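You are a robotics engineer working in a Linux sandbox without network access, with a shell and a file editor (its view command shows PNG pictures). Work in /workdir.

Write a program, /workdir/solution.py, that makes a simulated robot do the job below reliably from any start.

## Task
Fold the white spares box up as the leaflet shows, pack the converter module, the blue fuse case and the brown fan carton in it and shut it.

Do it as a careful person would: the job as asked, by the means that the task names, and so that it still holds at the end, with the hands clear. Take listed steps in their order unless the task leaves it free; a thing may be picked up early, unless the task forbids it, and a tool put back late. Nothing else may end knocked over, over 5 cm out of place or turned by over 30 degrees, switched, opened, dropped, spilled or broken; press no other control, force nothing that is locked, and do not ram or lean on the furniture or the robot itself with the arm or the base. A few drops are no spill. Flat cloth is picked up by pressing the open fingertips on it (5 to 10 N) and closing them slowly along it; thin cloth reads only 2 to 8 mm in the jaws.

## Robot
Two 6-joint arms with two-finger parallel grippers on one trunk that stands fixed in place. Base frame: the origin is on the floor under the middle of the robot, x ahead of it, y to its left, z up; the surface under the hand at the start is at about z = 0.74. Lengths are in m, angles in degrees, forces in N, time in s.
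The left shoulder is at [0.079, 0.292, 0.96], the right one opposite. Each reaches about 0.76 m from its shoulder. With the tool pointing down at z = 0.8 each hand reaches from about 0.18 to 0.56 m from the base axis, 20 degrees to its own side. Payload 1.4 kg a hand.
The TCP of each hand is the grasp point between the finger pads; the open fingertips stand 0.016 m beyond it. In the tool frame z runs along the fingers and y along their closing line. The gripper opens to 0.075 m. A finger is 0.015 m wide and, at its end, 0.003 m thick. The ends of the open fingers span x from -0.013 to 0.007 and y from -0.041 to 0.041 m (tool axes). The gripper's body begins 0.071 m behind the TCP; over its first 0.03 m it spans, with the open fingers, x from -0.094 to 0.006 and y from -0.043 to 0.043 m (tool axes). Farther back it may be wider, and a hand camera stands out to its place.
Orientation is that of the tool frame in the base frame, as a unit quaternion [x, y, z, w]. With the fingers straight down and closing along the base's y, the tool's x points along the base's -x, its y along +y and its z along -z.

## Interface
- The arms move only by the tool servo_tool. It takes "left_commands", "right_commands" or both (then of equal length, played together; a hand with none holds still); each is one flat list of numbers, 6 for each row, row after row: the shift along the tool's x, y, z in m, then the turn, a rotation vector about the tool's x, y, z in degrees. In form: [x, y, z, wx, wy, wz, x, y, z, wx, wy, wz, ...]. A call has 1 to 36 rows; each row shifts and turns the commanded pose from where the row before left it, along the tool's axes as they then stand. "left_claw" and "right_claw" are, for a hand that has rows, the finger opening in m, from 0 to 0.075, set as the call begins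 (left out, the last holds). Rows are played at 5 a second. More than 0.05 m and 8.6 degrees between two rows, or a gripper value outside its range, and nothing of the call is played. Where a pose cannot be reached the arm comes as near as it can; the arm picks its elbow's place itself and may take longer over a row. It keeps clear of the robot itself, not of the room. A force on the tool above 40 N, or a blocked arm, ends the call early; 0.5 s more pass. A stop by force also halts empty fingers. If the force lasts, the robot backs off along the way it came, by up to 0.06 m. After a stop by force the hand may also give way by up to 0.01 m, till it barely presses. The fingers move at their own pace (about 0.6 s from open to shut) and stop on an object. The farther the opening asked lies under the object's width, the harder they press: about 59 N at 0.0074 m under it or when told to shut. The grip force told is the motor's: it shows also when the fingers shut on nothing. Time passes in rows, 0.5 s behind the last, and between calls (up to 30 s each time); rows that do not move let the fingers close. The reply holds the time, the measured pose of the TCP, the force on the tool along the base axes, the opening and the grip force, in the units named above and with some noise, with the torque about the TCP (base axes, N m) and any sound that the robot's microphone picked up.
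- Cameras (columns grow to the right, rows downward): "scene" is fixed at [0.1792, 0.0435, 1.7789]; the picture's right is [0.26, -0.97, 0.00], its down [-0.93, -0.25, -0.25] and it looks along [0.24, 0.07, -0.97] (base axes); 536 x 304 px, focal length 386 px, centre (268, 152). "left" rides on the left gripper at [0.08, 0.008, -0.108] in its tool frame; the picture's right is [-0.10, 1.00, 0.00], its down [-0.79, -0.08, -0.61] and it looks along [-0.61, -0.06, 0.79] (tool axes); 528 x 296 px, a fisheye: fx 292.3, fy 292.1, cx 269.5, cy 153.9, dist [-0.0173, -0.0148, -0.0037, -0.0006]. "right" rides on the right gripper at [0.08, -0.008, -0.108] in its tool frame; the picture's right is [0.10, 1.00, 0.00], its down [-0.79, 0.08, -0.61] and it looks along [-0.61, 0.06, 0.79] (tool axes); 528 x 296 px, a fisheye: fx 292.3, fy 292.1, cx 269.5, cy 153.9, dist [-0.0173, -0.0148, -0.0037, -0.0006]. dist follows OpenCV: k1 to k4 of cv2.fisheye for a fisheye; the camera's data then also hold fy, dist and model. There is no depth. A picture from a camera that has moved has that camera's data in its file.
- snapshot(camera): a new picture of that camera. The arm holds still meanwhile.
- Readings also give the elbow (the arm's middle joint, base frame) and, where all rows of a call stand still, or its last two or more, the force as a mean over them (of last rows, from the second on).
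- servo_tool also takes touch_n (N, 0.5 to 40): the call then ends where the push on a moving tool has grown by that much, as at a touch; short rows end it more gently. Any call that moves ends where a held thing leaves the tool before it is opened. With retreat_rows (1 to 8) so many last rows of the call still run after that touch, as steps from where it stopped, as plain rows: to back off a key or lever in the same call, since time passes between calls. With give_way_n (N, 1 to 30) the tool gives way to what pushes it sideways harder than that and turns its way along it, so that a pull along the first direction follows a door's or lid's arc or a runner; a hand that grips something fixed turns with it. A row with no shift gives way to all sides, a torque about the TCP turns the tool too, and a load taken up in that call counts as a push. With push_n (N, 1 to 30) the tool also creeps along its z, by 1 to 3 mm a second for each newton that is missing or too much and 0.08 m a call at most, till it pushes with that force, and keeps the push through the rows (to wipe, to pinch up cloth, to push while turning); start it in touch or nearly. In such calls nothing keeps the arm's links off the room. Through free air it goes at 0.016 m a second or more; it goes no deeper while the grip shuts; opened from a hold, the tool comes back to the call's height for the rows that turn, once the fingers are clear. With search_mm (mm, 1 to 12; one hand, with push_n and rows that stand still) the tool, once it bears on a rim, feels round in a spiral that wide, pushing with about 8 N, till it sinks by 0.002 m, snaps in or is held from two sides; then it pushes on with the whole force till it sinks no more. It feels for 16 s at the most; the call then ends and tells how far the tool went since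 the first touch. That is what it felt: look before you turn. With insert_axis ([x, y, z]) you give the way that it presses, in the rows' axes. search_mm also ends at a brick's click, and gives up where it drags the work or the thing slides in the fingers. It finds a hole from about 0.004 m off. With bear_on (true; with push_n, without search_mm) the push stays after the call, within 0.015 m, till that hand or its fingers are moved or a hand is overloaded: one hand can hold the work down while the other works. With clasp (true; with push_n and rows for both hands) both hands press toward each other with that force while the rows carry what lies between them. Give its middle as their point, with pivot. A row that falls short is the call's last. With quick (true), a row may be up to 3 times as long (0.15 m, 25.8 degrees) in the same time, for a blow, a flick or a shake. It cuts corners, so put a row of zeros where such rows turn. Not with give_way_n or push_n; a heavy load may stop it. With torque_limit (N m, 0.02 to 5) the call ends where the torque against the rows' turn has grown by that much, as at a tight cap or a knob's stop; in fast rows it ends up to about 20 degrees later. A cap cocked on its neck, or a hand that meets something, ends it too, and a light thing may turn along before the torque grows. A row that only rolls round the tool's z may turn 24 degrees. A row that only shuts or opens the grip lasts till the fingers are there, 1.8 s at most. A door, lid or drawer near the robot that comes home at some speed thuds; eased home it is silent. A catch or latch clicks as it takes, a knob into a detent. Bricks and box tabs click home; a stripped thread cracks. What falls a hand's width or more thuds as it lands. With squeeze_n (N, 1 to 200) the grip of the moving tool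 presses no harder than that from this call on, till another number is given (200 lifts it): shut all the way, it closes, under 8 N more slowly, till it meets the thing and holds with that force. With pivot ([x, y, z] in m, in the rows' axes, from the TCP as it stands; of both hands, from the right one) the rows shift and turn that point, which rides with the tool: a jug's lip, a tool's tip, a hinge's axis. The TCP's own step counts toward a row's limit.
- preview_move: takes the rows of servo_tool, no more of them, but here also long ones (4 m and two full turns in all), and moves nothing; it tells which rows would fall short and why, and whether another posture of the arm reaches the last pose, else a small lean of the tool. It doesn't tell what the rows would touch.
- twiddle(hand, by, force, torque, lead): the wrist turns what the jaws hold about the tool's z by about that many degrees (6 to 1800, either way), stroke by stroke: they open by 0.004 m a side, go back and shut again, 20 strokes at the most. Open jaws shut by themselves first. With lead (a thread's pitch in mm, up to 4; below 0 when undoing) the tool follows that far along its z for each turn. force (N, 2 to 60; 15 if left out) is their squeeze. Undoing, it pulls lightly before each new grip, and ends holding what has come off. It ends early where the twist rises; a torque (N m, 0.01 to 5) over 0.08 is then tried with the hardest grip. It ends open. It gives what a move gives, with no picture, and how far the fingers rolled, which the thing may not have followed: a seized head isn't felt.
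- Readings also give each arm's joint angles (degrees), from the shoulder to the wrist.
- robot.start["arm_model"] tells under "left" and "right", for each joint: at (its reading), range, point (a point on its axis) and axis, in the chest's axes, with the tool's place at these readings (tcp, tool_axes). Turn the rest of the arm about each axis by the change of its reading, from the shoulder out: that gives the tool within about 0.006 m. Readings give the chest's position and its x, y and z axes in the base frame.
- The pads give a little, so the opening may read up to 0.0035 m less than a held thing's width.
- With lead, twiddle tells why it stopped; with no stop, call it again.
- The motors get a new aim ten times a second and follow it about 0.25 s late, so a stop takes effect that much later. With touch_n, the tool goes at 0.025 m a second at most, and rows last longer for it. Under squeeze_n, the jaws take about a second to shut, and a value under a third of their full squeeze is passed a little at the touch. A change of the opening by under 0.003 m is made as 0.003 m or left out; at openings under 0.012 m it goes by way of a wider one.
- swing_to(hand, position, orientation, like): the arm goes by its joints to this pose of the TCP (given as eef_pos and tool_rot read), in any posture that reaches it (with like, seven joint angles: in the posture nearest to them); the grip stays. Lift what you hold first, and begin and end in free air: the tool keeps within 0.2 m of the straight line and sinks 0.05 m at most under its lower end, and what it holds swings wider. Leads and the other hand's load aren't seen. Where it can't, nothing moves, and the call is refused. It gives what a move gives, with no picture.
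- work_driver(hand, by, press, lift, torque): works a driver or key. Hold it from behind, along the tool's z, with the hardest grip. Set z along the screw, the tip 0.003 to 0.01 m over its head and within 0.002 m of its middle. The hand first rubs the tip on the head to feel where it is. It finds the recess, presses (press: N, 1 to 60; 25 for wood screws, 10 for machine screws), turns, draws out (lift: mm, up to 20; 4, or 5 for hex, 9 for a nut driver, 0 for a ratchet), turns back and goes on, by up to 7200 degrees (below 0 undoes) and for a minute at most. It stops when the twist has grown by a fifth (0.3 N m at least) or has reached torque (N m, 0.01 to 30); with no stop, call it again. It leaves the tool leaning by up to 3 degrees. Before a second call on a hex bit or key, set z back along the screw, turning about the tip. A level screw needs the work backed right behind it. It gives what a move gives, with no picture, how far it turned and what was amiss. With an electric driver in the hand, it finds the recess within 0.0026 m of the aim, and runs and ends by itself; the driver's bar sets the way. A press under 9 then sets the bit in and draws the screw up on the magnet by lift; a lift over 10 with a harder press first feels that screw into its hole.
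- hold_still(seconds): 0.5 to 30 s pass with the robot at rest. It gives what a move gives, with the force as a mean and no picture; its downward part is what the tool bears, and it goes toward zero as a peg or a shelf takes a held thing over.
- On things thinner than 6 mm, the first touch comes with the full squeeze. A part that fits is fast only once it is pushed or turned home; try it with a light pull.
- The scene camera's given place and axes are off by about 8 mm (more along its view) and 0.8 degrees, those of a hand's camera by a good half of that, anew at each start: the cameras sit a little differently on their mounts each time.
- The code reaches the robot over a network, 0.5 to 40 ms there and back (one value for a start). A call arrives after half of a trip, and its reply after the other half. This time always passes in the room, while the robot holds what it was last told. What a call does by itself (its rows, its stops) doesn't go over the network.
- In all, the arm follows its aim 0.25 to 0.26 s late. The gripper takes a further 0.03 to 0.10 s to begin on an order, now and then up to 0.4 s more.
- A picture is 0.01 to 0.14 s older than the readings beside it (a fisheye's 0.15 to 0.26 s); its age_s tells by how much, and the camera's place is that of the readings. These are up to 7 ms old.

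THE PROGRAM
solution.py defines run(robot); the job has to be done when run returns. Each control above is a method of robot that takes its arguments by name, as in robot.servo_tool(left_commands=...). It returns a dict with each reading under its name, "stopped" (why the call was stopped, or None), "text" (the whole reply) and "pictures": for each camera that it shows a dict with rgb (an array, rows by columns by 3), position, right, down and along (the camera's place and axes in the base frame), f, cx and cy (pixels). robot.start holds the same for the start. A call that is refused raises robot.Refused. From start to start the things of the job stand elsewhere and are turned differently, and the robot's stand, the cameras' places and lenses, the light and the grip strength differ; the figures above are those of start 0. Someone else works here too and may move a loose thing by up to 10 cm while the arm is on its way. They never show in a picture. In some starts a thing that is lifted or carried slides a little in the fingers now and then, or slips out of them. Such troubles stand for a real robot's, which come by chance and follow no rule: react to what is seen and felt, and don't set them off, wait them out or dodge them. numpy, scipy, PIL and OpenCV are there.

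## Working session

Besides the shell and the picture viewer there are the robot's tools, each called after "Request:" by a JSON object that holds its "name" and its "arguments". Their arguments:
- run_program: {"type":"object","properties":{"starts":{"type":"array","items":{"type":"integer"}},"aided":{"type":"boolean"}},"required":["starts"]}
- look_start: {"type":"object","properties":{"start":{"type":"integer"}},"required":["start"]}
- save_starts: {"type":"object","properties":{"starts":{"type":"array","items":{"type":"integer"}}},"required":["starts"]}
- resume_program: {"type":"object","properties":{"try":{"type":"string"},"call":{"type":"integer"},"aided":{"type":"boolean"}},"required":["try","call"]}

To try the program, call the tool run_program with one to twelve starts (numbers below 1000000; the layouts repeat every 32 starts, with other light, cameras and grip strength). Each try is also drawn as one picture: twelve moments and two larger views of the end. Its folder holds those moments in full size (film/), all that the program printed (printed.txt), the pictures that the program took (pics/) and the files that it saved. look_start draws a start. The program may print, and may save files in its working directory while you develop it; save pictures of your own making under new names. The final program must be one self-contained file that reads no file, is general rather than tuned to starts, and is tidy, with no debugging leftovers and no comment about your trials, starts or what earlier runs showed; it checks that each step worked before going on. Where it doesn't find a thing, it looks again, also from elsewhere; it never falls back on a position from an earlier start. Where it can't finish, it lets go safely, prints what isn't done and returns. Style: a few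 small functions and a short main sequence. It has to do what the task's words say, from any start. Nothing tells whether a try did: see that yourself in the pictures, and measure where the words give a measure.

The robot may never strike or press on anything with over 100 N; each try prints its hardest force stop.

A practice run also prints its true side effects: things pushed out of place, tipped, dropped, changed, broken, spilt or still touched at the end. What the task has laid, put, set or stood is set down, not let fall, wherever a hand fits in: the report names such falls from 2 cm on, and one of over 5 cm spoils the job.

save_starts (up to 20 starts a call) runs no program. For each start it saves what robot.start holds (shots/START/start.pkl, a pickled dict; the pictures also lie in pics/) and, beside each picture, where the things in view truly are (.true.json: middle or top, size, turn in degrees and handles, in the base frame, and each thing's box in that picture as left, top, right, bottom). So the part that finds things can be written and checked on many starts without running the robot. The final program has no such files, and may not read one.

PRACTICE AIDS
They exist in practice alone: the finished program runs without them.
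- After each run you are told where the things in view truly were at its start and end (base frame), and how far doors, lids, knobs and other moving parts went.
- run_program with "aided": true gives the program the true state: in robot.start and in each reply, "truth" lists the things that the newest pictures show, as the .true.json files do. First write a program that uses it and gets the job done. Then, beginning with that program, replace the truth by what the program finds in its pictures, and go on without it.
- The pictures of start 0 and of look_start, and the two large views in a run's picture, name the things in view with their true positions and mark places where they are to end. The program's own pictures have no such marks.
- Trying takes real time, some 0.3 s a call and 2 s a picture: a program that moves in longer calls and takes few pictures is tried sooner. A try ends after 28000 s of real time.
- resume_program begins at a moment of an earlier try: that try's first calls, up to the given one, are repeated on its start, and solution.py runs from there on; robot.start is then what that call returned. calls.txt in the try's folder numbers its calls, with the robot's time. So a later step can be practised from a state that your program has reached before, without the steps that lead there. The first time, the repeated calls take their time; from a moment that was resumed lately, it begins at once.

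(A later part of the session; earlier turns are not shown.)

```bash
cd /workdir; ls; wc src/*; cat src/a_geo.py src/b_box.py src/bb_table.py
```

```text
dev
geo.py
last.sh
pics
runs
shots
solution.py
src
start0
v
  161   647  5132 src/a_geo.py
  199  1366 10216 src/b_box.py
  110   754  5883 src/bb_table.py
  334  1906 16325 src/c_arm.py
  185  1028  8698 src/d_rig.py
  207  1264  9362 src/e_move.py
  147   925  6553 src/f_fold.py
  145   656  5499 src/g_front.py
  177   865  7028 src/h_pack.py
   39   142  1400 src/z_main.py
 1704  9553 76096 total
"""Fold the white spares box as its leaflet shows, pack the three spare parts in it and shut it.

Lengths are in mm and angles in degrees. The box frame lies on the table under the middle of the
box's floor, y toward the lid. A '+' in a panel's name means the +x side, away from the robot.
"""
import contextlib
import itertools

import cv2
import numpy as np
from scipy.ndimage import map_coordinates
from scipy.optimize import least_squares, minimize
from scipy.spatial.transform import Rotation

TABLE = 740.0   # height of the table top
CARD = 3.0      # thickness of the card
TIP = 15.4      # from the TCP to the fingertips
OPEN = 75.0     # widest opening of the fingers
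X, Y, Z = np.eye(3)


class Trouble(Exception):
    """A step that can't be finished."""


# ---------------------------------------------------------------- geometry

def sin(degrees):
    return np.sin(np.radians(degrees))


def cos(degrees):
    return np.cos(np.radians(degrees))


def bearing(v):
    return np.degrees(np.arctan2(v[1], v[0]))


def wrap(degrees):
    return (degrees + 180) % 360 - 180


def unit(v):
    return v / (np.linalg.norm(v, axis=-1, keepdims=True) + 1e-12)


def rot(axis, degrees):
    return cv2.Rodrigues(np.asarray(axis, float) * np.radians(degrees))[0]


def square(axes):
    """Rounded axes made exactly square."""
    return Rotation.from_matrix(axes).as_matrix()


def pose(position, axes=np.eye(3)):
    T = np.eye(4)
    T[:3, :3], T[:3, 3] = axes, position
    return T


def inv(T):
    return pose(-T[:3, :3].T @ T[:3, 3], T[:3, :3].T)


def apply(T, points):
    return np.asarray(points, float) @ T[:3, :3].T + T[:3, 3]


def turn_about(point, axis, degrees):
    R = rot(axis, degrees)
    return pose(point - R @ point, R)


def from_vector(v):
    """A pose from its shift and its rotation vector."""
    return pose(v[:3], rot(v[3:6], 1))


def to_vector(T):
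    return np.r_[T[:3, 3], np.degrees(Rotation.from_matrix(T[:3, :3]).as_rotvec())]


def on_table(x, y, yaw=0.0):
    return pose([x, y, TABLE], rot(Z, yaw))


def place_of(T):
    """x, y and yaw of a pose."""
    return np.array([T[0, 3], T[1, 3], bearing(T[:, 0])])


def raised(T, height):
    return pose([0, 0, height]) @ T


def pointing(camera, lean=0.0, toward=None):
    """Tool axes: the camera at that bearing, the fingers down but for a lean toward a bearing."""
    down = rot(Z, camera) @ np.diag([1.0, -1.0, -1.0])
    toward = camera + 180 if toward is None else toward
    return rot([sin(toward), -cos(toward), 0], lean) @ down


def tip_at(point, axes, tip=(0, 0, TIP)):
    """The pose of the TCP that has a point of the tool at a given place."""
    return pose(np.asarray(point, float) - axes @ tip, axes)


# ---------------------------------------------------------------- pictures

class Picture:
    """A picture with the pose and the lens of its camera."""

    def __init__(self, data, camera=None, white=None):
        self.data = data
        axes = np.column_stack([data['right'], data['down'], data['along']])
        given = pose(np.array(data['position']) * 1000, square(axes))
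        self.camera = given if camera is None else camera
        self.focal = np.array([data['f'], data.get('fy', data['f'])])
        self.centre = np.array([data['cx'], data['cy']])
        rgb = data['rgb'].astype(np.float32) + 1
        lowest = rgb.min(axis=2)
        self.white = np.median(rgb[lowest >= np.percentile(lowest, 96)], axis=0) if white is None else white
        self.rgb = rgb / self.white
        self.free = np.zeros(rgb.shape[:2], np.uint8)
        self.free[8:-8, 8:-8] = 1

    def cover(self, corners):
        """Take what a convex body hides out of the free part of the picture."""
        a, b = np.array(list(itertools.combinations(corners, 2))).transpose(1, 0, 2)
        hull = cv2.convexHull(self.project(np.linspace(a, b, 6)).reshape(-1, 2).astype(np.int32))
        cv2.fillConvexPoly(self.free, hull, 0)
        cv2.polylines(self.free, [hull], True, 0, 5)

    def shows(self, pixels):
        return map_coordinates(self.free, [pixels[..., 1], pixels[..., 0]], order=0) > 0

    def project(self, points):
        P = apply(inv(self.camera), points)
        if self.data.get('model') == 'fisheye':
            r = np.hypot(P[..., 0], P[..., 1]) + 1e-9
            t = np.minimum(np.arctan2(r, P[..., 2]), 1.45)
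            scale = t * np.polyval([*self.data['dist'][::-1], 1], t * t) / r
        else:
            scale = 1 / np.maximum(P[..., 2], 1.0)
        return P[..., :2] * scale[..., None] * self.focal + self.centre

    def colours(self, pixels):
        """Red, green and blue as parts of white; zero outside the picture."""
        at = [pixels[..., 1], pixels[..., 0]]
        return [map_coordinates(self.rgb[..., c], at, order=1) for c in range(3)]

    def kinds(self, blur):
        """A map of the picture: 1 on white card, -1 on wood, 0 on anything else."""
        r, _, b = np.moveaxis(self.rgb, 2, 0)
        card = (b > 0.72 * r) & (b > 0.42)
        wood = (b < 0.64 * r) & (r > 0.3)
        return cv2.GaussianBlur(card.astype(np.float32) - wood, (0, 0), blur)


# ---------------------------------------------------------------- the box and how it is seen

def blank():
    """Each panel's parent and outline on the flat blank: anticlockwise, the crease first."""
    def band(y0, half0, y1, half1):
        return np.sign(y1 - y0) * np.array([(-half0, 0), (half0, 0), (half1, 0), (-half1, 0)]) + \
            np.outer([y0, y0, y1, y1], [0, 1])

    def mirrored(outline, sx, sy=1):
        outline = np.array(outline) * (sx, sy)
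        return outline if sx * sy > 0 else np.roll(outline[::-1], 2, axis=0)

    side = [(101.5, 78.2), (101.5, -78.2), (155, -78.2), (155, 78.2)]
    ear = [(105, 78.2), (153, 78.2), (153, 118.7), (143, 138.8), (105, 138.8)]
    wing = [(97, 282.8), (97, 141), (108.4, 144.5), (121, 155), (131.8, 170.3), (142.6, 190.5), (142.6, 265)]
    panels = {'floor': (None, band(-81.5, 101.5, 81.5, 101.5)),
              'front': ('floor', band(-81.5, 102.7, -134.5, 102.7)),
              'top': ('front', band(-134.5, 99.2, -141.3, 99)),
              'inner': ('top', band(-141.3, 99, -193.3, 96.1)),
              'back': ('floor', band(81.5, 101.7, 134.7, 101.7)),
              'lid': ('back', band(134.7, 98, 287.5, 98)),
              'flap': ('lid', band(287.5, 93.3, 334.2, 81))}
    for sx, s in ((1, '+'), (-1, '-')):
        panels['side' + s] = ('floor', mirrored(side, sx))
        panels['front ear' + s] = ('side' + s, mirrored(ear, sx, -1))
        panels['back ear' + s] = ('side' + s, mirrored(ear, sx))
        panels['wing' + s] = ('lid', mirrored(wing, sx))
    return panels


PANELS = blank()
NAMES = list(PANELS)
LOCKED = 89.5   # the angle of the creases that the front wall's tabs hold


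def depth_in(outline, points):
    """How far points lie inside a convex anticlockwise outline."""
    inward = unit(np.roll(outline, -1, axis=0) - outline)[:, ::-1] * (-1, 1)
    return (points[..., :2] @ inward.T - (outline * inward).sum(1)).min(axis=-1)


def rim_points():
    """Points round both faces of all panels: place, outward direction, face (1: upper), own panel,
    and the panel across a crease or -1."""
    rows = []
    for k, (_, outline) in enumerate(PANELS.values()):
        for a, b in zip(outline, np.roll(outline, -1, axis=0)):
            count, along = int(np.linalg.norm(b - a) / 5), unit(b - a)
            rows += [(*(a + (b - a) * (i + 0.5) / count), CARD / 2, along[1], -along[0], 0, face, k)
                     for i in range(count) for face in (1, -1)]
    rows = np.array(rows)
    points, outward, face, owner = rows[:, :3], rows[:, 3:6], rows[:, 6], rows[:, 7].astype(int)
    across = np.full(len(rows), -1)
    for k, (_, outline) in enumerate(PANELS.values()):
        across[depth_in(outline, points + outward) > 0] = k
    points[(points[:, 1] < -193) & (np.abs(np.abs(points[:, 0]) - 55.5) < 17.5), 1] -= 2.9   # the tabs
    points += np.where(across[:, None] < 0, np.outer(face, Z), outward) * CARD / 2
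    return points, outward, face, owner, across


RIM, OUTWARD, FACE, OWNER, ACROSS = rim_points()


def folded(angles):
    """Each panel's pose, from the flat blank to the box frame."""
    poses = {'floor': np.eye(4)}
    for name in NAMES[1:]:
        parent, (a, b, *_) = PANELS[name]
        poses[name] = poses[parent] @ turn_about(np.r_[a, CARD / 2], np.r_[unit(b - a), 0], angles[name])
    return np.array(list(poses.values()))


def carried(poses, owner, points):
    return np.einsum('nij,nj->ni', poses[owner, :3, :3], points) + poses[owner, :3, 3]


class Edges:
    """The edges of white card that a camera should see against something darker or a brown cut edge."""

    def __init__(self, picture, frame, angles, leave_out=()):
        poses = frame @ folded(angles)
        eye = picture.camera[:3, 3]
        points = carried(poses, OWNER, RIM)
        ray = unit(points - eye)
        outward = np.einsum('nij,nj->ni', poses[OWNER, :3, :3], OUTWARD)
        facing = -FACE * (ray * poses[OWNER, :3, 2]).sum(1)
        covered, backed = np.full((2, len(RIM)), -np.inf)
        for k, T in enumerate(poses):
            start, way = apply(inv(T), eye), (points - eye) @ T[:3, :3]
            t = (CARD / 2 - start[2]) / (way[:, 2] + 1e-9)
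            depth = depth_in(PANELS[NAMES[k]][1], start + way * t[:, None])
            depth[(OWNER == k) | (ACROSS == k) | (t < 0)] = -np.inf
            covered = np.where(t < 0.995, np.maximum(covered, depth), covered)
            backed = np.where(t < 0.995, backed, np.maximum(backed, depth))
        cut = ACROSS < 0
        fold = ~cut & (FACE * (ray * poses[ACROSS, :3, 2]).sum(1) > 0.03)
        clear = (cut | fold) & (facing > 0.15) & (backed < -3.5)
        beside_cut = cut & ((ray * outward).sum(1) < -0.35) & ((facing > 0) | (backed > 0))
        keep = (clear | beside_cut) & (covered < -3.5) & ~np.isin(OWNER, leave_out)
        keep &= picture.shows(picture.project(points))
        self.owner, self.local, self.outward, self.clear = OWNER[keep], RIM[keep], OUTWARD[keep], clear[keep]
        self.darkward = np.where(beside_cut[:, None], np.outer(-FACE, Z), OUTWARD)[keep]
        self.lit = ((FACE * poses[OWNER, 2, 2] > 0.4) | (beside_cut & (facing <= 0)))[keep]

    def points(self, frame, angles, out=0.0):
        return carried(frame @ folded(angles), self.owner, self.local + out * self.outward)

    def find(self, picture, frame, angles, reach):
        """Per edge point: whether a white edge is found within reach (pixels), where, its normal,
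        and whether one is bound to show there: the face is lit and nothing dark is in the way."""
        poses = frame @ folded(angles)
        at, beside = (picture.project(carried(poses, self.owner, self.local + d))
                      for d in (0, np.cross(Z, self.outward)))
        normal = unit(beside - at)[:, ::-1] * (1, -1)
        beyond = picture.project(carried(poses, self.owner, self.local + self.darkward))
        normal *= np.sign(((beyond - at) * normal).sum(1))[:, None]
        steps = np.arange(-reach - 2.5, reach + 2.6, 0.5)
        pixels = at[:, None] + normal[:, None] * steps[:, None]
        r, _, b = picture.colours(pixels)
        paleness = b / (r + 1e-3)
        drop = b[:, 3:-7] - b[:, 7:-3]
        inner, outer = np.s_[:, 1:-9], np.s_[:, 9:-1]
        good = (paleness[inner] > 0.62) & (b[inner] > 0.25) & (drop > 0.07) & picture.shows(pixels)[outer]
        good &= (paleness[inner] > paleness[outer] + 0.12) | (b[outer] < 0.55 * b[inner])
        score = good * np.minimum(drop, 0.2 + drop / 10) * np.exp(-0.5 * (steps[5:-5] / reach) ** 2)
        rows, best = np.arange(len(at)), score.argmax(1)
        near = np.abs(np.arange(drop.shape[1]) - best[:, None]) <= 3
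        weight = near * np.maximum(drop - drop[rows, best, None] / 2, 1e-6)
        shift = (weight * steps[5:-5]).sum(1) / weight.sum(1)
        return good[rows, best], at + normal * shift[:, None], normal, self.lit & (r[:, len(steps) // 2] > 0.4)


def search_place(picture, frame, angles, reach, swing, step, leave_out=()):
    """The pose within reach and swing of the given one where the box's outline fits the picture best."""
    edges = Edges(picture, frame, angles, leave_out)
    kinds = picture.kinds(2.0)
    pairs = np.array([edges.points(np.eye(4), angles, out * step)[edges.clear][::2] for out in (-0.7, 0.7)])
    line = np.arange(-reach, reach + 1, step)
    shifts = np.array(list(itertools.product(line, line, [0])))
    best = (-np.inf, frame)
    for yaw in np.arange(-swing, swing + 1, step / 2.5):
        turned = frame @ pose([0, 0, 0], rot(Z, yaw))
        pixels = picture.project(apply(turned, pairs) + shifts[:, None, None])
        seen = map_coordinates(kinds, [pixels[..., 1], pixels[..., 0]], order=0)
        score = (np.minimum(seen[:, 0], -seen[:, 1]) + 0.3 * (seen[:, 0] - seen[:, 1])).sum(1)
        best = max(best, (score.max(), pose(shifts[score.argmax()]) @ turned), key=lambda b: b[0])
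    return best[1]


def search_angle(picture, frame, angles, name, low, high):
    """The angle of one crease, from low to high, that the picture bears out best; None if its panel doesn't show."""
    def evidence(angle):
        trial = {**angles, name: angle}
        edges = Edges(picture, frame, trial)
        found, _, _, due = edges.find(picture, frame, trial, 2.5)
        own = np.isin(edges.owner, branch(name))
        return found.sum() - 0.6 * (due & ~found).sum() - abs(angle - angles[name]) / 20, found[own].sum(), angle
    _, count, angle = max(map(evidence, np.arange(low, high + 1, 2.5)))
    return angle if count >= 9 else None


def branch(name):
    """The numbers of a panel and of all that hang on it."""
    return [NAMES.index(name)] + [k for child, (parent, _) in PANELS.items() if parent == name
                                  for k in branch(child)]


def fit_box(picture, frame, angles, reaches, leave_out=(), tilt=1.0):
    """Fit the box's pose and its folded creases to a picture.

    Gives the pose, the angles, the number of edge points that agree and their share of those expected.
    """
    free = [name for name in NAMES[1:] if angles[name] not in (0, LOCKED)]
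    spread = np.r_[12, 12, 5 * tilt, tilt, tilt, 4, [4] * len(free)]
    pivot = pose(apply(inv(frame), apply(picture.camera, [0, 0, 200])) * (1, 1, 0))

    def state(v):
        bent = {name: angles[name] + d for name, d in zip(free, v[6:])}
        return frame @ pivot @ from_vector(v) @ inv(pivot), {**angles, **bent}

    def misfit(v):
        off = ((picture.project(edges.points(*state(v))) - seen) * normal).sum(1)[found]
        return np.r_[off / (1 + reach / 5), v / spread]

    v = np.zeros(len(spread))
    for reach in reaches:
        edges = Edges(picture, *state(v), leave_out)
        found, seen, normal, due = edges.find(picture, *state(v), reach)
        count = found.sum()

        def loss(z):
            rho = np.array([z, np.ones_like(z), np.zeros_like(z)])
            rho[:, :count] = np.log1p(2 * z[:count]) / 2, 1 / (1 + 2 * z[:count]), 0 * z[:count]
            return rho
        v = least_squares(misfit, v, loss=loss, x_scale=spread, max_nfev=5).x
    agree = int((np.abs(misfit(v)[:count]) < 1).sum())
    return *state(v), agree, agree / max(1, (found | due).sum())




# ---------------------------------------------------------------- the table and the parts on it

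def grid(xs, ys, z):
    """Points over a level plane, x along the columns."""
    x, y = np.meshgrid(xs, ys)
    return np.dstack([x, y, np.full(x.shape, float(z))])


class Table:
    """Where the table top is free, where its near edge lies and where the leaflet begins."""
    XS, YS = np.arange(100, 900, 5), np.arange(-600, 800, 5)

    def __init__(self, pictures, frame):
        cells = grid(self.XS, self.YS, TABLE)
        wood, card = np.zeros((2, *cells.shape[:2]))
        for picture in pictures:
            r, g, b = picture.colours(picture.project(cells))
            wood += (b < 0.64 * r) & (b > 0.25 * r) & (np.abs(g - 0.7 * r) < 0.11 * r) & (r > 0.3)
            card += (b > 0.75 * r) & (b > 0.5)
        on_blank = np.any([depth_in(outline, apply(inv(frame), cells)) > -12 for _, outline in PANELS.values()], axis=0)
        top = cv2.morphologyEx(((wood > card) | on_blank).astype(np.uint8), cv2.MORPH_OPEN, np.ones((7, 7)))
        labels = cv2.connectedComponents(top)[1]
        top = (labels == labels[on_blank][0]).astype(np.uint8)
        top = cv2.morphologyEx(top, cv2.MORPH_CLOSE, np.ones((23, 23)), borderValue=0)
        self.inland = 5 * cv2.distanceTransform(top, cv2.DIST_L2, 3)
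        rows = top[(self.YS > -200) & (self.YS < 600)]
        self.edge = np.percentile(self.XS[rows.argmax(axis=1)][rows.any(axis=1)], 35)
        leaflet = (card > wood) & ~on_blank & (cells[..., 0] > self.edge + 250) & (np.abs(cells[..., 1] - 300) < 300)
        leaflet = cv2.morphologyEx(leaflet.astype(np.uint8), cv2.MORPH_OPEN, np.ones((13, 9)))
        self.far = cells[leaflet > 0][:, 0].min(initial=900)

    def bears(self, point):
        """Whether a finger can be set on the table at a point."""
        inland = self.inland[np.abs(self.YS - point[1]).argmin(), np.abs(self.XS - point[0]).argmin()]
        return inland > 20 and self.edge + 20 < point[0] < self.far - 30


class Part:
    """One of the things to pack, known by the look of its top face."""

    def __init__(self, name, size, face, marks, colour):
        self.name, self.size, self.colour, self.pose = name, np.array(size), colour, None
        self.reach, self.symmetry = np.array(face) / 2, 90 if size[0] == size[1] else 180
        canvas = np.ones((400, 400, 3), np.float32)
        for (x, y, length, width, ring), shade in marks:
            centre, half = np.array([200 + 4 * x, 200 + 4 * y], int), np.array([2 * length, 2 * width])
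            if ring:
                cv2.circle(canvas, centre, int(half[0]), shade, 6 * ring)
            else:
                cv2.rectangle(canvas, centre - half, centre + half, shade, -1)
        self.canvas = np.log(cv2.GaussianBlur(canvas, (0, 0), 4))

    def template(self, step):
        """Points over the top face, and its colours there."""
        points = grid(*(np.arange(-(r // step), r // step + 1) * step for r in self.reach), self.size[2])
        pixels = (200 + 4 * points).astype(int)
        return points, self.canvas[pixels[..., 1], pixels[..., 0]]

    def find(self, picture, middle, reach):
        """Look for the part within reach of a place; tells whether it is there."""
        def seen(points):
            return np.log(np.dstack(picture.colours(picture.project(points))) + 0.05)

        def likeness(v):
            return cv2.matchTemplate(seen(apply(on_table(*v), points)), colours, cv2.TM_CCOEFF_NORMED)[0, 0]

        points, colours = self.template(2)
        line = np.arange(-reach - 50, reach + 50, 2)
        area, best = grid(line, line, self.size[2]), (0, None)
        for yaw in range(0, 360, 12):
            places = apply(on_table(*middle[:2], yaw), area)
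            there = seen(places)
            scores = cv2.matchTemplate(there, colours, cv2.TM_CCOEFF_NORMED)
            centres = tuple(slice(n // 2, n // 2 + m) for n, m in zip(points.shape, scores.shape))
            scores *= self.colour(*np.moveaxis(np.exp(there), 2, 0))[centres]
            k = np.unravel_index(scores.argmax(), scores.shape)
            best = max(best, (scores[k], [*places[centres][k][:2], yaw]), key=lambda b: b[0])
        if best[0] < 0.4:
            return False
        points, colours = self.template(1)
        fit = minimize(lambda v: -likeness(v), best[1], method='Nelder-Mead', options={
            'initial_simplex': best[1] + 4 * np.eye(4, 3, -1), 'xatol': 0.2, 'fatol': 0.01})
        if -fit.fun > 0.6:
            x, y, yaw = fit.x
            before = 0 if self.pose is None else place_of(self.pose)[2]
            self.pose = on_table(x, y, yaw - self.symmetry * round((yaw - before) / self.symmetry))
        return -fit.fun > 0.6


def share(mask, size):
    """How much of a square round each cell is set."""
    return cv2.blur(mask.astype(np.float32), (size, size))


def spare_parts():
    white, ink = (1.0, 1.0, 1.05), (0.27, 0.22, 0.2)
    return [Part('converter module', (76, 44, 18), (62, 38),
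                 [((0, 0, 70, 46, 0), (0.45, 0.45, 0.4)), ((0, 0, 58, 33, 0), (0.58, 0.58, 0.58)),
                  ((0, 0, 44, 16, 0), white), ((0, 0, 38, 4, 0), (0.65, 0.65, 0.65))],
                 lambda r, g, b: (share((g > 1.3 * r) & (g > 1.3 * b), 45) > 0.01) & (share(b > 0.8 * r, 13) > 0.8)),
            Part('blue fuse case', (70, 45, 19), (68, 43),
                 [((0, 0, 70, 45, 0), (0.18, 0.33, 0.78)), ((0, 0, 54, 22, 0), white),
                  ((0, 0, 48, 5, 0), (0.65, 0.65, 0.65))],
                 lambda r, g, b: share(b > 1.8 * r, 35) > 0.12),
            Part('brown fan carton', (50, 50, 18), (44, 44),
                 [((0, 0, 52, 52, 0), (0.82, 0.63, 0.41)), ((0, 9.5, 21, 21, 1), ink),
                  ((0, -12.25, 39, 6, 0), (0.55, 0.43, 0.3))],
                 lambda r, g, b: share((b < 0.75 * r) & (g < 0.9 * r) & (r > 0.25), 17) > 0.8)]
```

```bash
cd /workdir; cat src/c_arm.py src/d_rig.py
```

```text
# ---------------------------------------------------------------- arms and hands

JOINTS = [0, 1, 3, 4, 5, 6]                            # of the seven readings, those that move
STIFFNESS = np.array([80, 80, 80, 10, 10, 10]) * 17.45   # of the joints, N mm for each degree
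MOST_GIVE = 105                                        # of the tool under a push, mm
MOST_TRIM = np.array([5, 5, 4, 20, 20, 8])
FINGERTIP = np.array([0, 0, TIP])
SEEN_TIPS = np.array([[7.2, -38.6, 12], [7.2, 38.6, 12]])   # ends of the open fingers as a camera sees them
FINGER = np.array([(7, 0, 14), (7, 2, 14), (-7, 0, 14), (7, 0, -58), (7, 22, -50), (-20, 32, -62),
                   (-55, 0, -40), (-55, 20, -45)])
PALM = np.array(list(itertools.product((7, -60), (-48, 48), (-66, -80))))
BULK = np.array([*itertools.product((-94, 6), (-43, 43), (-71, -101)),
                 *itertools.product((62, 100), (-25, 25), (-95, -128))])   # corners of gripper and camera


class Arm:
    """The kinematics of an arm."""

    def __init__(self, model, chest):
        self.home = np.array(model['at'])[JOINTS]
        self.limits = np.array(model['range'])[JOINTS].T
        self.points = apply(chest, 1000 * np.array(model['point'])[JOINTS])
        self.axes = unit(np.array(model['axis'])[JOINTS]) @ chest[:3, :3].T
        self.tool = chest @ pose(1000 * np.array(model['tcp']), square(np.transpose(model['tool_axes'])))

    def chain(self, joints):
        """The pose of the TCP, and each joint's place and axis."""
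        T, points, axes = np.eye(4), [], []
        for point, axis, angle in zip(self.points, self.axes, joints - self.home):
            points.append(apply(T, point))
            axes.append(T[:3, :3] @ axis)
            T = T @ turn_about(point, axis, angle)
        return T @ self.tool, np.array(points), np.array(axes)

    def forward(self, joints):
        return self.chain(joints)[0]

    def torques(self, joints, point, force):
        """What each joint gives to a force at a point of the tool."""
        T, points, axes = self.chain(joints)
        return np.cross(axes, apply(T, point) - points) @ force

    def inverse(self, goal, joints, offsets, lever=200):
        """The joint angles for a pose, found from the given ones, and by how much they miss it.

        A miss in orientation counts as the way that the end of the lever goes.
        """
        for _ in range(50):
            T, points, axes = self.chain(joints)
            error = np.r_[goal[:3, 3] - T[:3, 3], lever * cv2.Rodrigues(goal[:3, :3] @ T[:3, :3].T)[0].ravel()]
            J, miss = np.radians(np.hstack([np.cross(axes, T[:3, 3] - points), lever * axes])), np.linalg.norm(error)
            for _ in range(2):
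                step = np.linalg.solve(J @ J.T + (0.01 + miss / 12) * np.eye(6), J @ error)
                allowed = np.clip(joints + step, *(self.limits + offsets))
                J[(allowed == joints) & (step != 0)] = 0
            before, joints = joints, allowed
            if np.abs(joints - before).max() < 0.02:
                break
        return joints, miss


class Hand:
    """An arm with its gripper and camera. Poses are true ones; commands are in the terms of the readings."""

    def __init__(self, rig, name, start):
        self.rig, self.name = rig, name
        self.arm = Arm(start['arm_model'][name],
                       pose(1000 * np.array(start['chest position']), np.transpose(start['chest axes'])))
        self.offsets, self.trim = np.zeros((2, 6))
        self.command = self.reading
        self.mount = inv(self.reading) @ Picture(start['pictures'][name]).camera
        self.white, self.holding, self.adrift = None, False, False

    def read(self, what):
        return np.array(self.rig.readings[f'{self.name}_{what}'])

    @property
    def reading(self):
        return pose(1000 * self.read('eef_pos'), Rotation.from_quat(self.read('tool_rot')).as_matrix())

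    @property
    def joints(self):
        return self.read('joint angles')[JOINTS] + self.offsets

    @property
    def pose(self):
        return self.arm.forward(self.joints) @ inv(self.arm.forward(self.joints - self.offsets)) @ self.reading

    @property
    def gap(self):
        return 1000 * float(self.read('finger_gap'))

    @property
    def laden(self):
        return self.gap > 20 and self.read('grasp_force') > 8

    def radial(self, point):
        """The bearing of a point from the shoulder."""
        return bearing(point[:2] - self.arm.points[0, :2])

    def distance(self, points):
        """How far points lie from the shoulder, seen from above."""
        return np.linalg.norm((points - self.arm.points[0])[..., :2], axis=-1)

    def posture(self, goal):
        """The joint angles for any pose, and by how much they miss it."""
        heading = self.radial(goal[:3, 3]) * self.arm.axes[0, 2]
        roll = wrap(self.radial(goal[:3, 3]) + 180 - bearing(goal[:, 0])) * self.arm.axes[0, 2]
        seed = np.clip(np.r_[heading, 25, 85, 60, 90, roll], *self.arm.limits)
        return self.arm.inverse(goal, seed, self.offsets)

    def ease(self, poses):
        """How well the arm runs through these poses: above 0 if clear of joint limits, table and trunk."""
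        joints, scores = self.posture(poses[0])[0], [20]
        for T in poses:
            joints, miss = self.arm.inverse(T, joints, self.offsets)
            if miss > 1:
                return -miss
            bulk, wrist = np.vstack([apply(T, BULK), T[:3, 3]]), self.arm.chain(joints)[1][3:5]
            scores += [np.abs(self.arm.limits + self.offsets - joints).min() - 2, (joints[2] - self.offsets[2]) / 2,
                       bulk[:-1, 2].min() - TABLE - 15, wrist[:, 2].min() - TABLE - 60,
                       off_trunk(bulk) - 35, off_trunk(wrist) - 70,
                       self.distance(bulk).min() - 110]
        return min(scores)

    def choose(self, options, poses_of):
        """The easiest of some options, the earlier ones preferred, or None if the arm can do none."""
        best, best_score = None, -np.inf
        for rank, option in enumerate(options):
            handicap = 8 * rank / len(options)
            if best_score >= 20 - handicap:
                break
            ease = self.ease(poses_of(option))
            if ease > 0 and ease - handicap > best_score:
                best, best_score = option, ease - handicap
        return best

    def lead(self, goal, force, point):
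        """How far the soft joints' commands must lead a pose for a point of the tool to push with a force."""
        joints = self.arm.inverse(goal, self.joints, self.offsets)[0]
        give = self.arm.torques(joints, point, force) / STIFFNESS
        return give / max(1, np.linalg.norm((self.arm.forward(joints + give) - goal)[:3, 3]) / MOST_GIVE)

    def aim(self, goal, press=0.0, point=FINGERTIP):
        """The command that brings the arm to a pose while a point of the tool presses down."""
        joints = self.arm.inverse(goal, self.joints, self.offsets)[0]
        return self.arm.forward(joints - self.offsets + self.trim + self.lead(goal, -press * Z, point))

    def play(self, commands, gap=None, squeeze=200, still=0, step=30, turn=7):
        """Run through commands in rows; tells whether the last was reached without a stop."""
        way = [self.command]
        for T in commands:
            move = to_vector(inv(way[-1]) @ T)
            count = int(max(np.linalg.norm(move[:3]) / step, np.linalg.norm(move[3:]) / turn)) + 1
            way += [way[-1] @ from_vector(move * (i + 1) / count) for i in range(count)]
        way += way[-1:] * still
        grip = {} if gap is None else {f'{self.name}_claw': float(np.clip(gap, 0, OPEN)) / 1000, 'squeeze_n': squeeze}
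        for first in range(0, len(way) - 1, 36):
            part = way[first:first + 37]
            rows = [to_vector(inv(a) @ b) * [1e-3, 1e-3, 1e-3, 1, 1, 1] for a, b in zip(part, part[1:])]
            self.command = part[-1]
            if not self.rig.act('servo_tool', **{f'{self.name}_commands': np.ravel(rows).tolist()}, **grip):
                return False
        return True

    def go(self, *goals, press=0.0, **how):
        return self.play([self.aim(T, press) for T in goals], **how)

    def learn(self, goal, gain=0.7):
        """Trim the joints' commands by what the arm lags behind a pose."""
        lag = self.arm.inverse(goal, self.joints, self.offsets)[0] - self.joints
        self.trim = np.clip(self.trim + gain * lag, -MOST_TRIM, MOST_TRIM)

    def settle(self, goal, within=1.5, **how):
        """Go to a pose in free air and make up for friction and sag."""
        self.go(goal, **how)
        for _ in range(4):
            if np.linalg.norm(apply(self.pose - goal, FINGERTIP)) > within:
                self.learn(goal)
                self.go(goal)

    def lift(self, height, **how):
        """Stop pressing and go straight up."""
        self.holding, self.trim = False, np.zeros(6)
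        self.go(self.pose, raised(self.pose, height), step=20, **how)

    def travel(self, goal, gap=None, over=None):
        """Go anywhere, by way of a height over the table: if none is given, one that clears the box."""
        def high(joints):
            T = self.arm.forward(joints)
            T = raised(T, max(0, TABLE + (over or self.rig.height() + 55) - T[2, 3]))
            joints, miss = self.arm.inverse(T, joints, self.offsets)
            return joints if miss < 1 else self.arm.inverse(T, joints, self.offsets, 40)[0]

        if self.holding:
            self.lift(30)
        self.trim = np.zeros(6)
        last = self.posture(goal)[0]
        for _ in range(3):
            start, end = high(self.joints), high(last)
            way = [*map(high, np.linspace(start, end, int(np.abs(end - start).max() / 12) + 2)), last]
            if self.play([self.arm.forward(j - self.offsets) for j in way], gap, still=2, step=45, turn=8):
                return self.realign()
            self.lift(40)
        raise Trouble(f"the {self.name} hand can't get to where it is needed")

    def realign(self):
        """A stop leaves the robot's own aim only roughly known; a move to an absolute pose sets it anew."""
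        if self.adrift:
            with contextlib.suppress(self.rig.robot.Refused):
                self.adrift = not self.rig.act(
                    'swing_to', hand=self.name, position=(self.command[:3, 3] / 1000).tolist(),
                    orientation=Rotation.from_matrix(self.command[:3, :3]).as_quat().tolist(),
                    like=self.read('joint angles').tolist())
                self.rig.wait(0.5)

    def park(self):
        """Draw the hand back to its own side."""
        side = np.sign(self.arm.points[0, 1])
        rest = pose([260, 460 * side, TABLE + 260], pointing(180 + 40 * side))
        if np.linalg.norm(self.pose[:3, 3] - rest[:3, 3]) > 50:
            self.travel(rest, OPEN)

    def view(self, target, around=0.0, distance=320.0):
        """Point the camera at a place from about that far, and from so far round from the arm's own side."""
        def at(option):
            further, lean, swing = option
            axes = pointing(self.radial(target) + 180 + around * swing, lean)
            return [tip_at(target, axes, apply(self.mount, [0, 0, distance + further]))]

        def clear(option):
            tcp = at(option)[0][:3, 3]
            return tcp[2] > TABLE + self.rig.height(tcp) + 40

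        option = self.choose([*filter(clear, itertools.product((0, 50, 110, 180), (0, -12, 12, 24), (1, 0.5)))], at)
        if option:
            self.travel(*at(option), None if self.laden else OPEN)
        return option is not None

    def photo(self):
        """A picture of the hand's camera, the gripper's own parts taken out of it."""
        data = self.rig.call('snapshot', camera=self.name)['pictures'][self.name]
        picture = Picture(data, self.pose @ self.mount, self.white)
        for side in (1, -1):
            picture.cover(apply(self.pose, (FINGER + [0, self.gap / 2, 0]) * [1, side, 1]))
        picture.cover(apply(self.pose, PALM))
        return picture

    def press_on(self, grip, press, gap=0.0, lookout=None):
        """Set the fingers on the box in a pose given in its frame, and keep them pressed there."""
        self.travel(self.rig.frame @ (raised(grip, 85) if lookout is None else lookout), OPEN)
        on = self.rig.look(self) @ grip
        self.go(raised(on, 60))
        self.settle(raised(on, 10), gap=gap)
        self.go(on, press=3, step=5)
        self.holding = self.go(on, press=press)


def off_trunk(points):
    """The least distance of some points from the beam that carries the shoulders."""
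    return np.hypot(np.maximum(points[:, 0] - 167, 0), np.maximum(points[:, 2] - 860, 0)).min()


class Section:
    """Moves of a hand in an upright plane across the box, the fingers closing in that plane.

    A way point is (inward, up, gap, tilt[, press]): the place of one fingertip from the origin, the
    opening, the tilt of the gripper's body toward the inside, and a force downward.
    """

    def __init__(self, hand, origin, outward, camera, lean=0.0, finger='inner'):
        self.hand, self.origin, self.frame = hand, np.r_[origin, 0], hand.rig.frame
        self.out = rot(Z, outward) @ X
        self.axes = pointing(camera, lean)
        self.sign = -np.sign(self.axes[:, 1] @ self.out) * (1 if finger == 'inner' else -1)
        self.corner, self.last = 6.5 * np.sign(lean), None

    def tip(self, gap):
        return np.array([self.corner, self.sign * gap / 2, TIP])

    def pose(self, inward, up, gap, tilt, *_):
        axes = rot(np.cross(self.out, Z), tilt) @ self.axes
        return self.frame @ tip_at(self.origin - inward * self.out + up * Z, axes, self.tip(gap))

    def hover(self, *point):
        """Come to a way point over the box and look where the box is."""
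        self.hand.travel(self.pose(*point), gap=point[2])
        self.frame, self.last = self.hand.rig.look(self.hand), point

    def review(self, point, *creases):
        """Draw back to a way point and look what has become of some creases."""
        hand, rig = self.hand, self.hand.rig
        hand.travel(self.pose(*point), OPEN)
        if not rig.see(hand.photo(), creases):
            rig.inspect(hand, *creases, sideways=True)

    def go(self, *way, **how):
        self.last = way[-1][:4]
        return self.hand.play([self.hand.aim(self.pose(*w), sum(w[4:]), self.tip(w[2])) for w in way], **how)

    def settle(self, point, **how):
        self.hand.settle(self.pose(*point), **how)
        self.last = point

    def swing(self, crease, radius, last, gap, tilt):
        """Push a panel up round its crease to an angle, square to its face and only as hard as it takes."""
        hand, free, force, before = self.hand, self.hand.trim, 2.0, 0.0
        for _ in range(50):
            tip = apply(inv(self.frame) @ hand.pose, self.tip(hand.gap)) - self.origin
            angle = bearing((tip @ self.out + crease[0], tip[2] - crease[1]))
            if angle >= last:
                return
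            force, before = np.clip(force + (before + 4 - angle) / 5, 1, 13), angle
            ahead = min(angle + 8, last + 3)
            point = (crease[0] - radius * cos(ahead), crease[1] + radius * sin(ahead), gap, tilt)
            push = force * self.frame[:3, :3] @ (cos(ahead) * Z - sin(ahead) * self.out)
            hand.trim = free + hand.lead(self.pose(*point), push, self.tip(gap))
            self.go(point, gap=gap)

    def follow(self, *way, step=9, again=0):
        """Go through way points in short steps, making up after each for what the arm lags behind.

        A way point that is missed is tried again up to so many times.
        """
        for point in way:
            start, end = np.array(self.last), np.array(point)
            count = int(np.abs((end - start) * [1, 1, 0.7, 1.5]).max() / step) + 1
            for part in [*np.linspace(0, 1, count + 1)[1:], *[1] * again]:
                w = start + (end - start) * part
                if self.go(w, gap=w[2] if abs(end[2] - start[2]) > 1 else None):
                    self.hand.learn(self.pose(*w))
                if part == 1 and np.linalg.norm(apply(self.hand.pose - self.pose(*w), self.tip(w[2]))) < 1.5:
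                    break


# ---------------------------------------------------------------- the robot and what it knows

REACHES = (16, 11, 7, 4, 2.5)   # how far edges are sought in the rounds of a fit, in pixels


class Rig:
    """Both hands, and the box as it was last seen."""

    def __init__(self, robot):
        self.robot, self.readings = robot, robot.start
        self.left, self.right = self.hands = [Hand(self, name, robot.start) for name in ('left', 'right')]
        self.frame, self.angles = on_table(430, 190), dict.fromkeys(NAMES[1:], 0.0)
        self.parts, self.table, self.picture = spare_parts(), None, None
        self.clicks = 0   # heard so far
        self.loose = []   # panels whose angles are too uncertain to find the box by

    def call(self, tool, **arguments):
        reply = getattr(self.robot, tool)(**arguments)
        if 'clock' in reply:
            self.readings = reply
        self.clicks += reply.get('heard', '').count('click')
        return reply

    def act(self, tool, **arguments):
        """Move or wait; tells whether that ran to its end.

        A stop takes the push off both hands: a hand that holds the box down takes it up again.
        """
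        reply = self.call(tool, **arguments)
        if not reply['stopped'] and not any('out of reach' in key for key in reply):
            return True
        held = [(hand, hand.command) for hand in self.hands if hand.holding]
        for hand in self.hands:
            hand.command, hand.holding, hand.adrift = hand.reading, False, True
        for hand, command in held:
            hand.holding = hand.play([command])
        return False

    def wait(self, seconds):
        return self.act('hold_still', seconds=seconds)

    def scene(self):
        return Picture(self.call('snapshot', camera='scene')['pictures']['scene'])

    def other(self, hand):
        return self.left if hand is self.right else self.right

    def hand_for(self, point):
        """The right hand, or the left for a point that is too far from it; the other makes room."""
        hand = self.right if self.right.distance(point) < max(620, self.left.distance(point) + 50) else self.left
        self.other(hand).park()
        return hand

    def height(self, point=None):
        """How high the box stands over the table, all of it or the part of it near a point."""
        rim = carried(folded(self.angles), OWNER, RIM)
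        if point is not None:
            rim = rim[np.linalg.norm((apply(self.frame, rim) - point)[:, :2], axis=1) < 130]
        return rim[:, 2].max(initial=45)

    def see(self, picture, creases=(), tilt=1.0):
        """Find the box in a picture, and the angles of creases (name, least, most) that were just worked."""
        unsure = self.loose + [k for name, _, _ in creases for k in branch(name)]
        level = on_table(*place_of(self.frame))
        fits = [fit_box(picture, level, self.angles, REACHES, unsure, tilt)]
        for reach, swing, step in ((30, 8, 5), (130, 28, 10)):
            frame = search_place(picture, level, self.angles, reach, swing, step, unsure)
            fits.append(fit_box(picture, frame, self.angles, REACHES, unsure, tilt))
            frame, angles, count, share = max(fits, key=lambda fit: fit[2] * fit[3])
            if count >= 70 and share >= 0.9:
                break
        for name, least, most in creases:
            angles[name] = search_angle(picture, frame, angles, name, least, most)
            if angles[name] is None:
                return False
        if creases:
            frame, angles, count, share = fit_box(picture, frame, angles, REACHES[-2:], self.loose, tilt)
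        if count < 55 or share < 0.76:
            return False
        self.frame, self.angles, self.picture = frame, angles, picture
        return True

    def inspect(self, hand, *creases, at=(0, 20, 0), sideways=False):
        """Find the box and the angles of creases from a place that shows it whole; from others if need be."""
        if not self.other(hand).holding:
            self.other(hand).park()
        views = [(0, 310), (-60, 340), (60, 340), (0, 420)]
        for around, distance in views[1:] + views[:1] if sideways else views:
            if hand.view(apply(self.frame, at), around, distance) and self.see(hand.photo(), creases):
                return self.frame
        raise Trouble('the box is not to be seen')

    def look(self, hand):
        """Find the box from where a hand is, or else from farther off; the hand keeps its place over the box."""
        stance, inspected = inv(self.frame) @ hand.pose, False
        for _ in range(3):
            if not self.see(hand.photo()) and not inspected:
                inspected = self.inspect(hand) is not None
            elif np.linalg.norm(self.frame[:3] @ stance[:, 3] - hand.pose[:3, 3]) < 30:
                break
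            hand.travel(self.frame @ stance)
        return self.frame


def find_blank(rig):
    """Find the flat blank anywhere in the scene picture; the picture is given back."""
    picture = rig.scene()
    frame = search_place(picture, on_table(430, 190), rig.angles, 224, 180, 16)
    frame = search_place(picture, frame, rig.angles, 20, 8, 5)
    picture.blank, _, count, _ = fit_box(picture, frame, rig.angles, (5, 3, 2))
    rig.frame = on_table(*place_of(picture.blank))
    return picture if count >= 130 else None


def align_camera(hand, pictures):
    """Shift the camera's mount so that the fingertips are expected where they show."""
    brightest = np.max([picture.rgb.max(axis=2) for picture in pictures], axis=0)
    lens = Picture(pictures[0].data, hand.mount)
    ends = []
    for column, row in lens.project(SEEN_TIPS).astype(int) - 32:
        patch = cv2.resize(brightest[row:row + 72, column:column + 64], None, fx=4, fy=4)
        dark, bright = np.percentile(patch, (3, 60))
        count, labels = cv2.connectedComponents((patch < dark + 0.45 * (bright - dark)).astype(np.uint8))
        rows, columns = np.nonzero(labels == 1 + np.bincount(labels[-1], minlength=count + 1)[1:].argmax())
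        end = np.array([columns[rows < rows.min() + 8].mean() + 0.5, rows.min()])
        ends.append(end / 4 - 0.5 + (column, row))
    shift = least_squares(lambda v: (lens.project(SEEN_TIPS + v) - ends).ravel(), np.zeros(3)).x
    hand.mount = pose(-shift) @ hand.mount


def calibrate(rig, hand, doubt):
    """Find an arm's joint offsets from pictures of the flat blank, whose place is known to within doubt."""
    def misfit(v):
        box = on_table(*known + v[6:])
        errors = [to_vector(inv(box @ camera @ inv(hand.mount)) @ hand.arm.forward(joints + v[:6]))
                  for joints, camera in views]
        return np.r_[np.ravel(errors * np.array([1, 1, 1, 3, 3, 3])) / 2, v[:6] / 3, v[6:] / doubt]

    def solve():
        v = least_squares(misfit, np.r_[hand.offsets, 0, 0, 0], loss='soft_l1').x
        hand.offsets, rig.frame = v[:6], on_table(*known + v[6:])

    known, views, pictures = place_of(rig.frame), [], []
    for around, distance in ((0, 360), (60, 270), (-60, 270), (0, 240), (30, 330), (-30, 330), (0, 420)):
        target = rig.frame[:3, 3] - rot(Z, hand.radial(rig.frame[:3, 3])) @ X * 50
        if len(views) < 4 and hand.view(target, around, distance):
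            picture = hand.photo()
            if rig.see(picture, tilt=1.5 if views else 5.0):
                pictures.append(picture)
                views.append((hand.joints - hand.offsets, inv(rig.frame) @ picture.camera))
                solve()
    if len(views) < 3:
        raise Trouble(f'the {hand.name} camera does not find the blank')
    hand.white = np.median([picture.white for picture in pictures], axis=0)
    align_camera(hand, pictures)
    solve()
    for picture, (_, camera) in zip(pictures, views):
        picture.camera = rig.frame @ camera
    return pictures


PART_SPOTS = np.array([(380, -90, TABLE), (580, -90, TABLE), (580, -270, TABLE), (360, -280, TABLE)])


def survey(rig):
    """Find the blank, the table's bounds and the parts, and learn how the arms truly stand."""
    for hand in rig.hands:
        hand.park()
    scene = find_blank(rig) or find_blank(rig)
    pictures = calibrate(rig, rig.left, (15, 15, 1))
    rig.left.park()
    pictures += calibrate(rig, rig.right, (6, 6, 0.6))
    if scene:
        scene.camera = rig.frame @ inv(scene.blank) @ scene.camera
        pictures.append(scene)
    for spot in PART_SPOTS:
        if rig.right.view(spot):
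            pictures.append(rig.right.photo())
            for part in rig.parts:
                if part.pose is None:
                    part.find(pictures[-1], spot, 260)
    rig.right.park()
    rig.table = Table(pictures, rig.frame)
```

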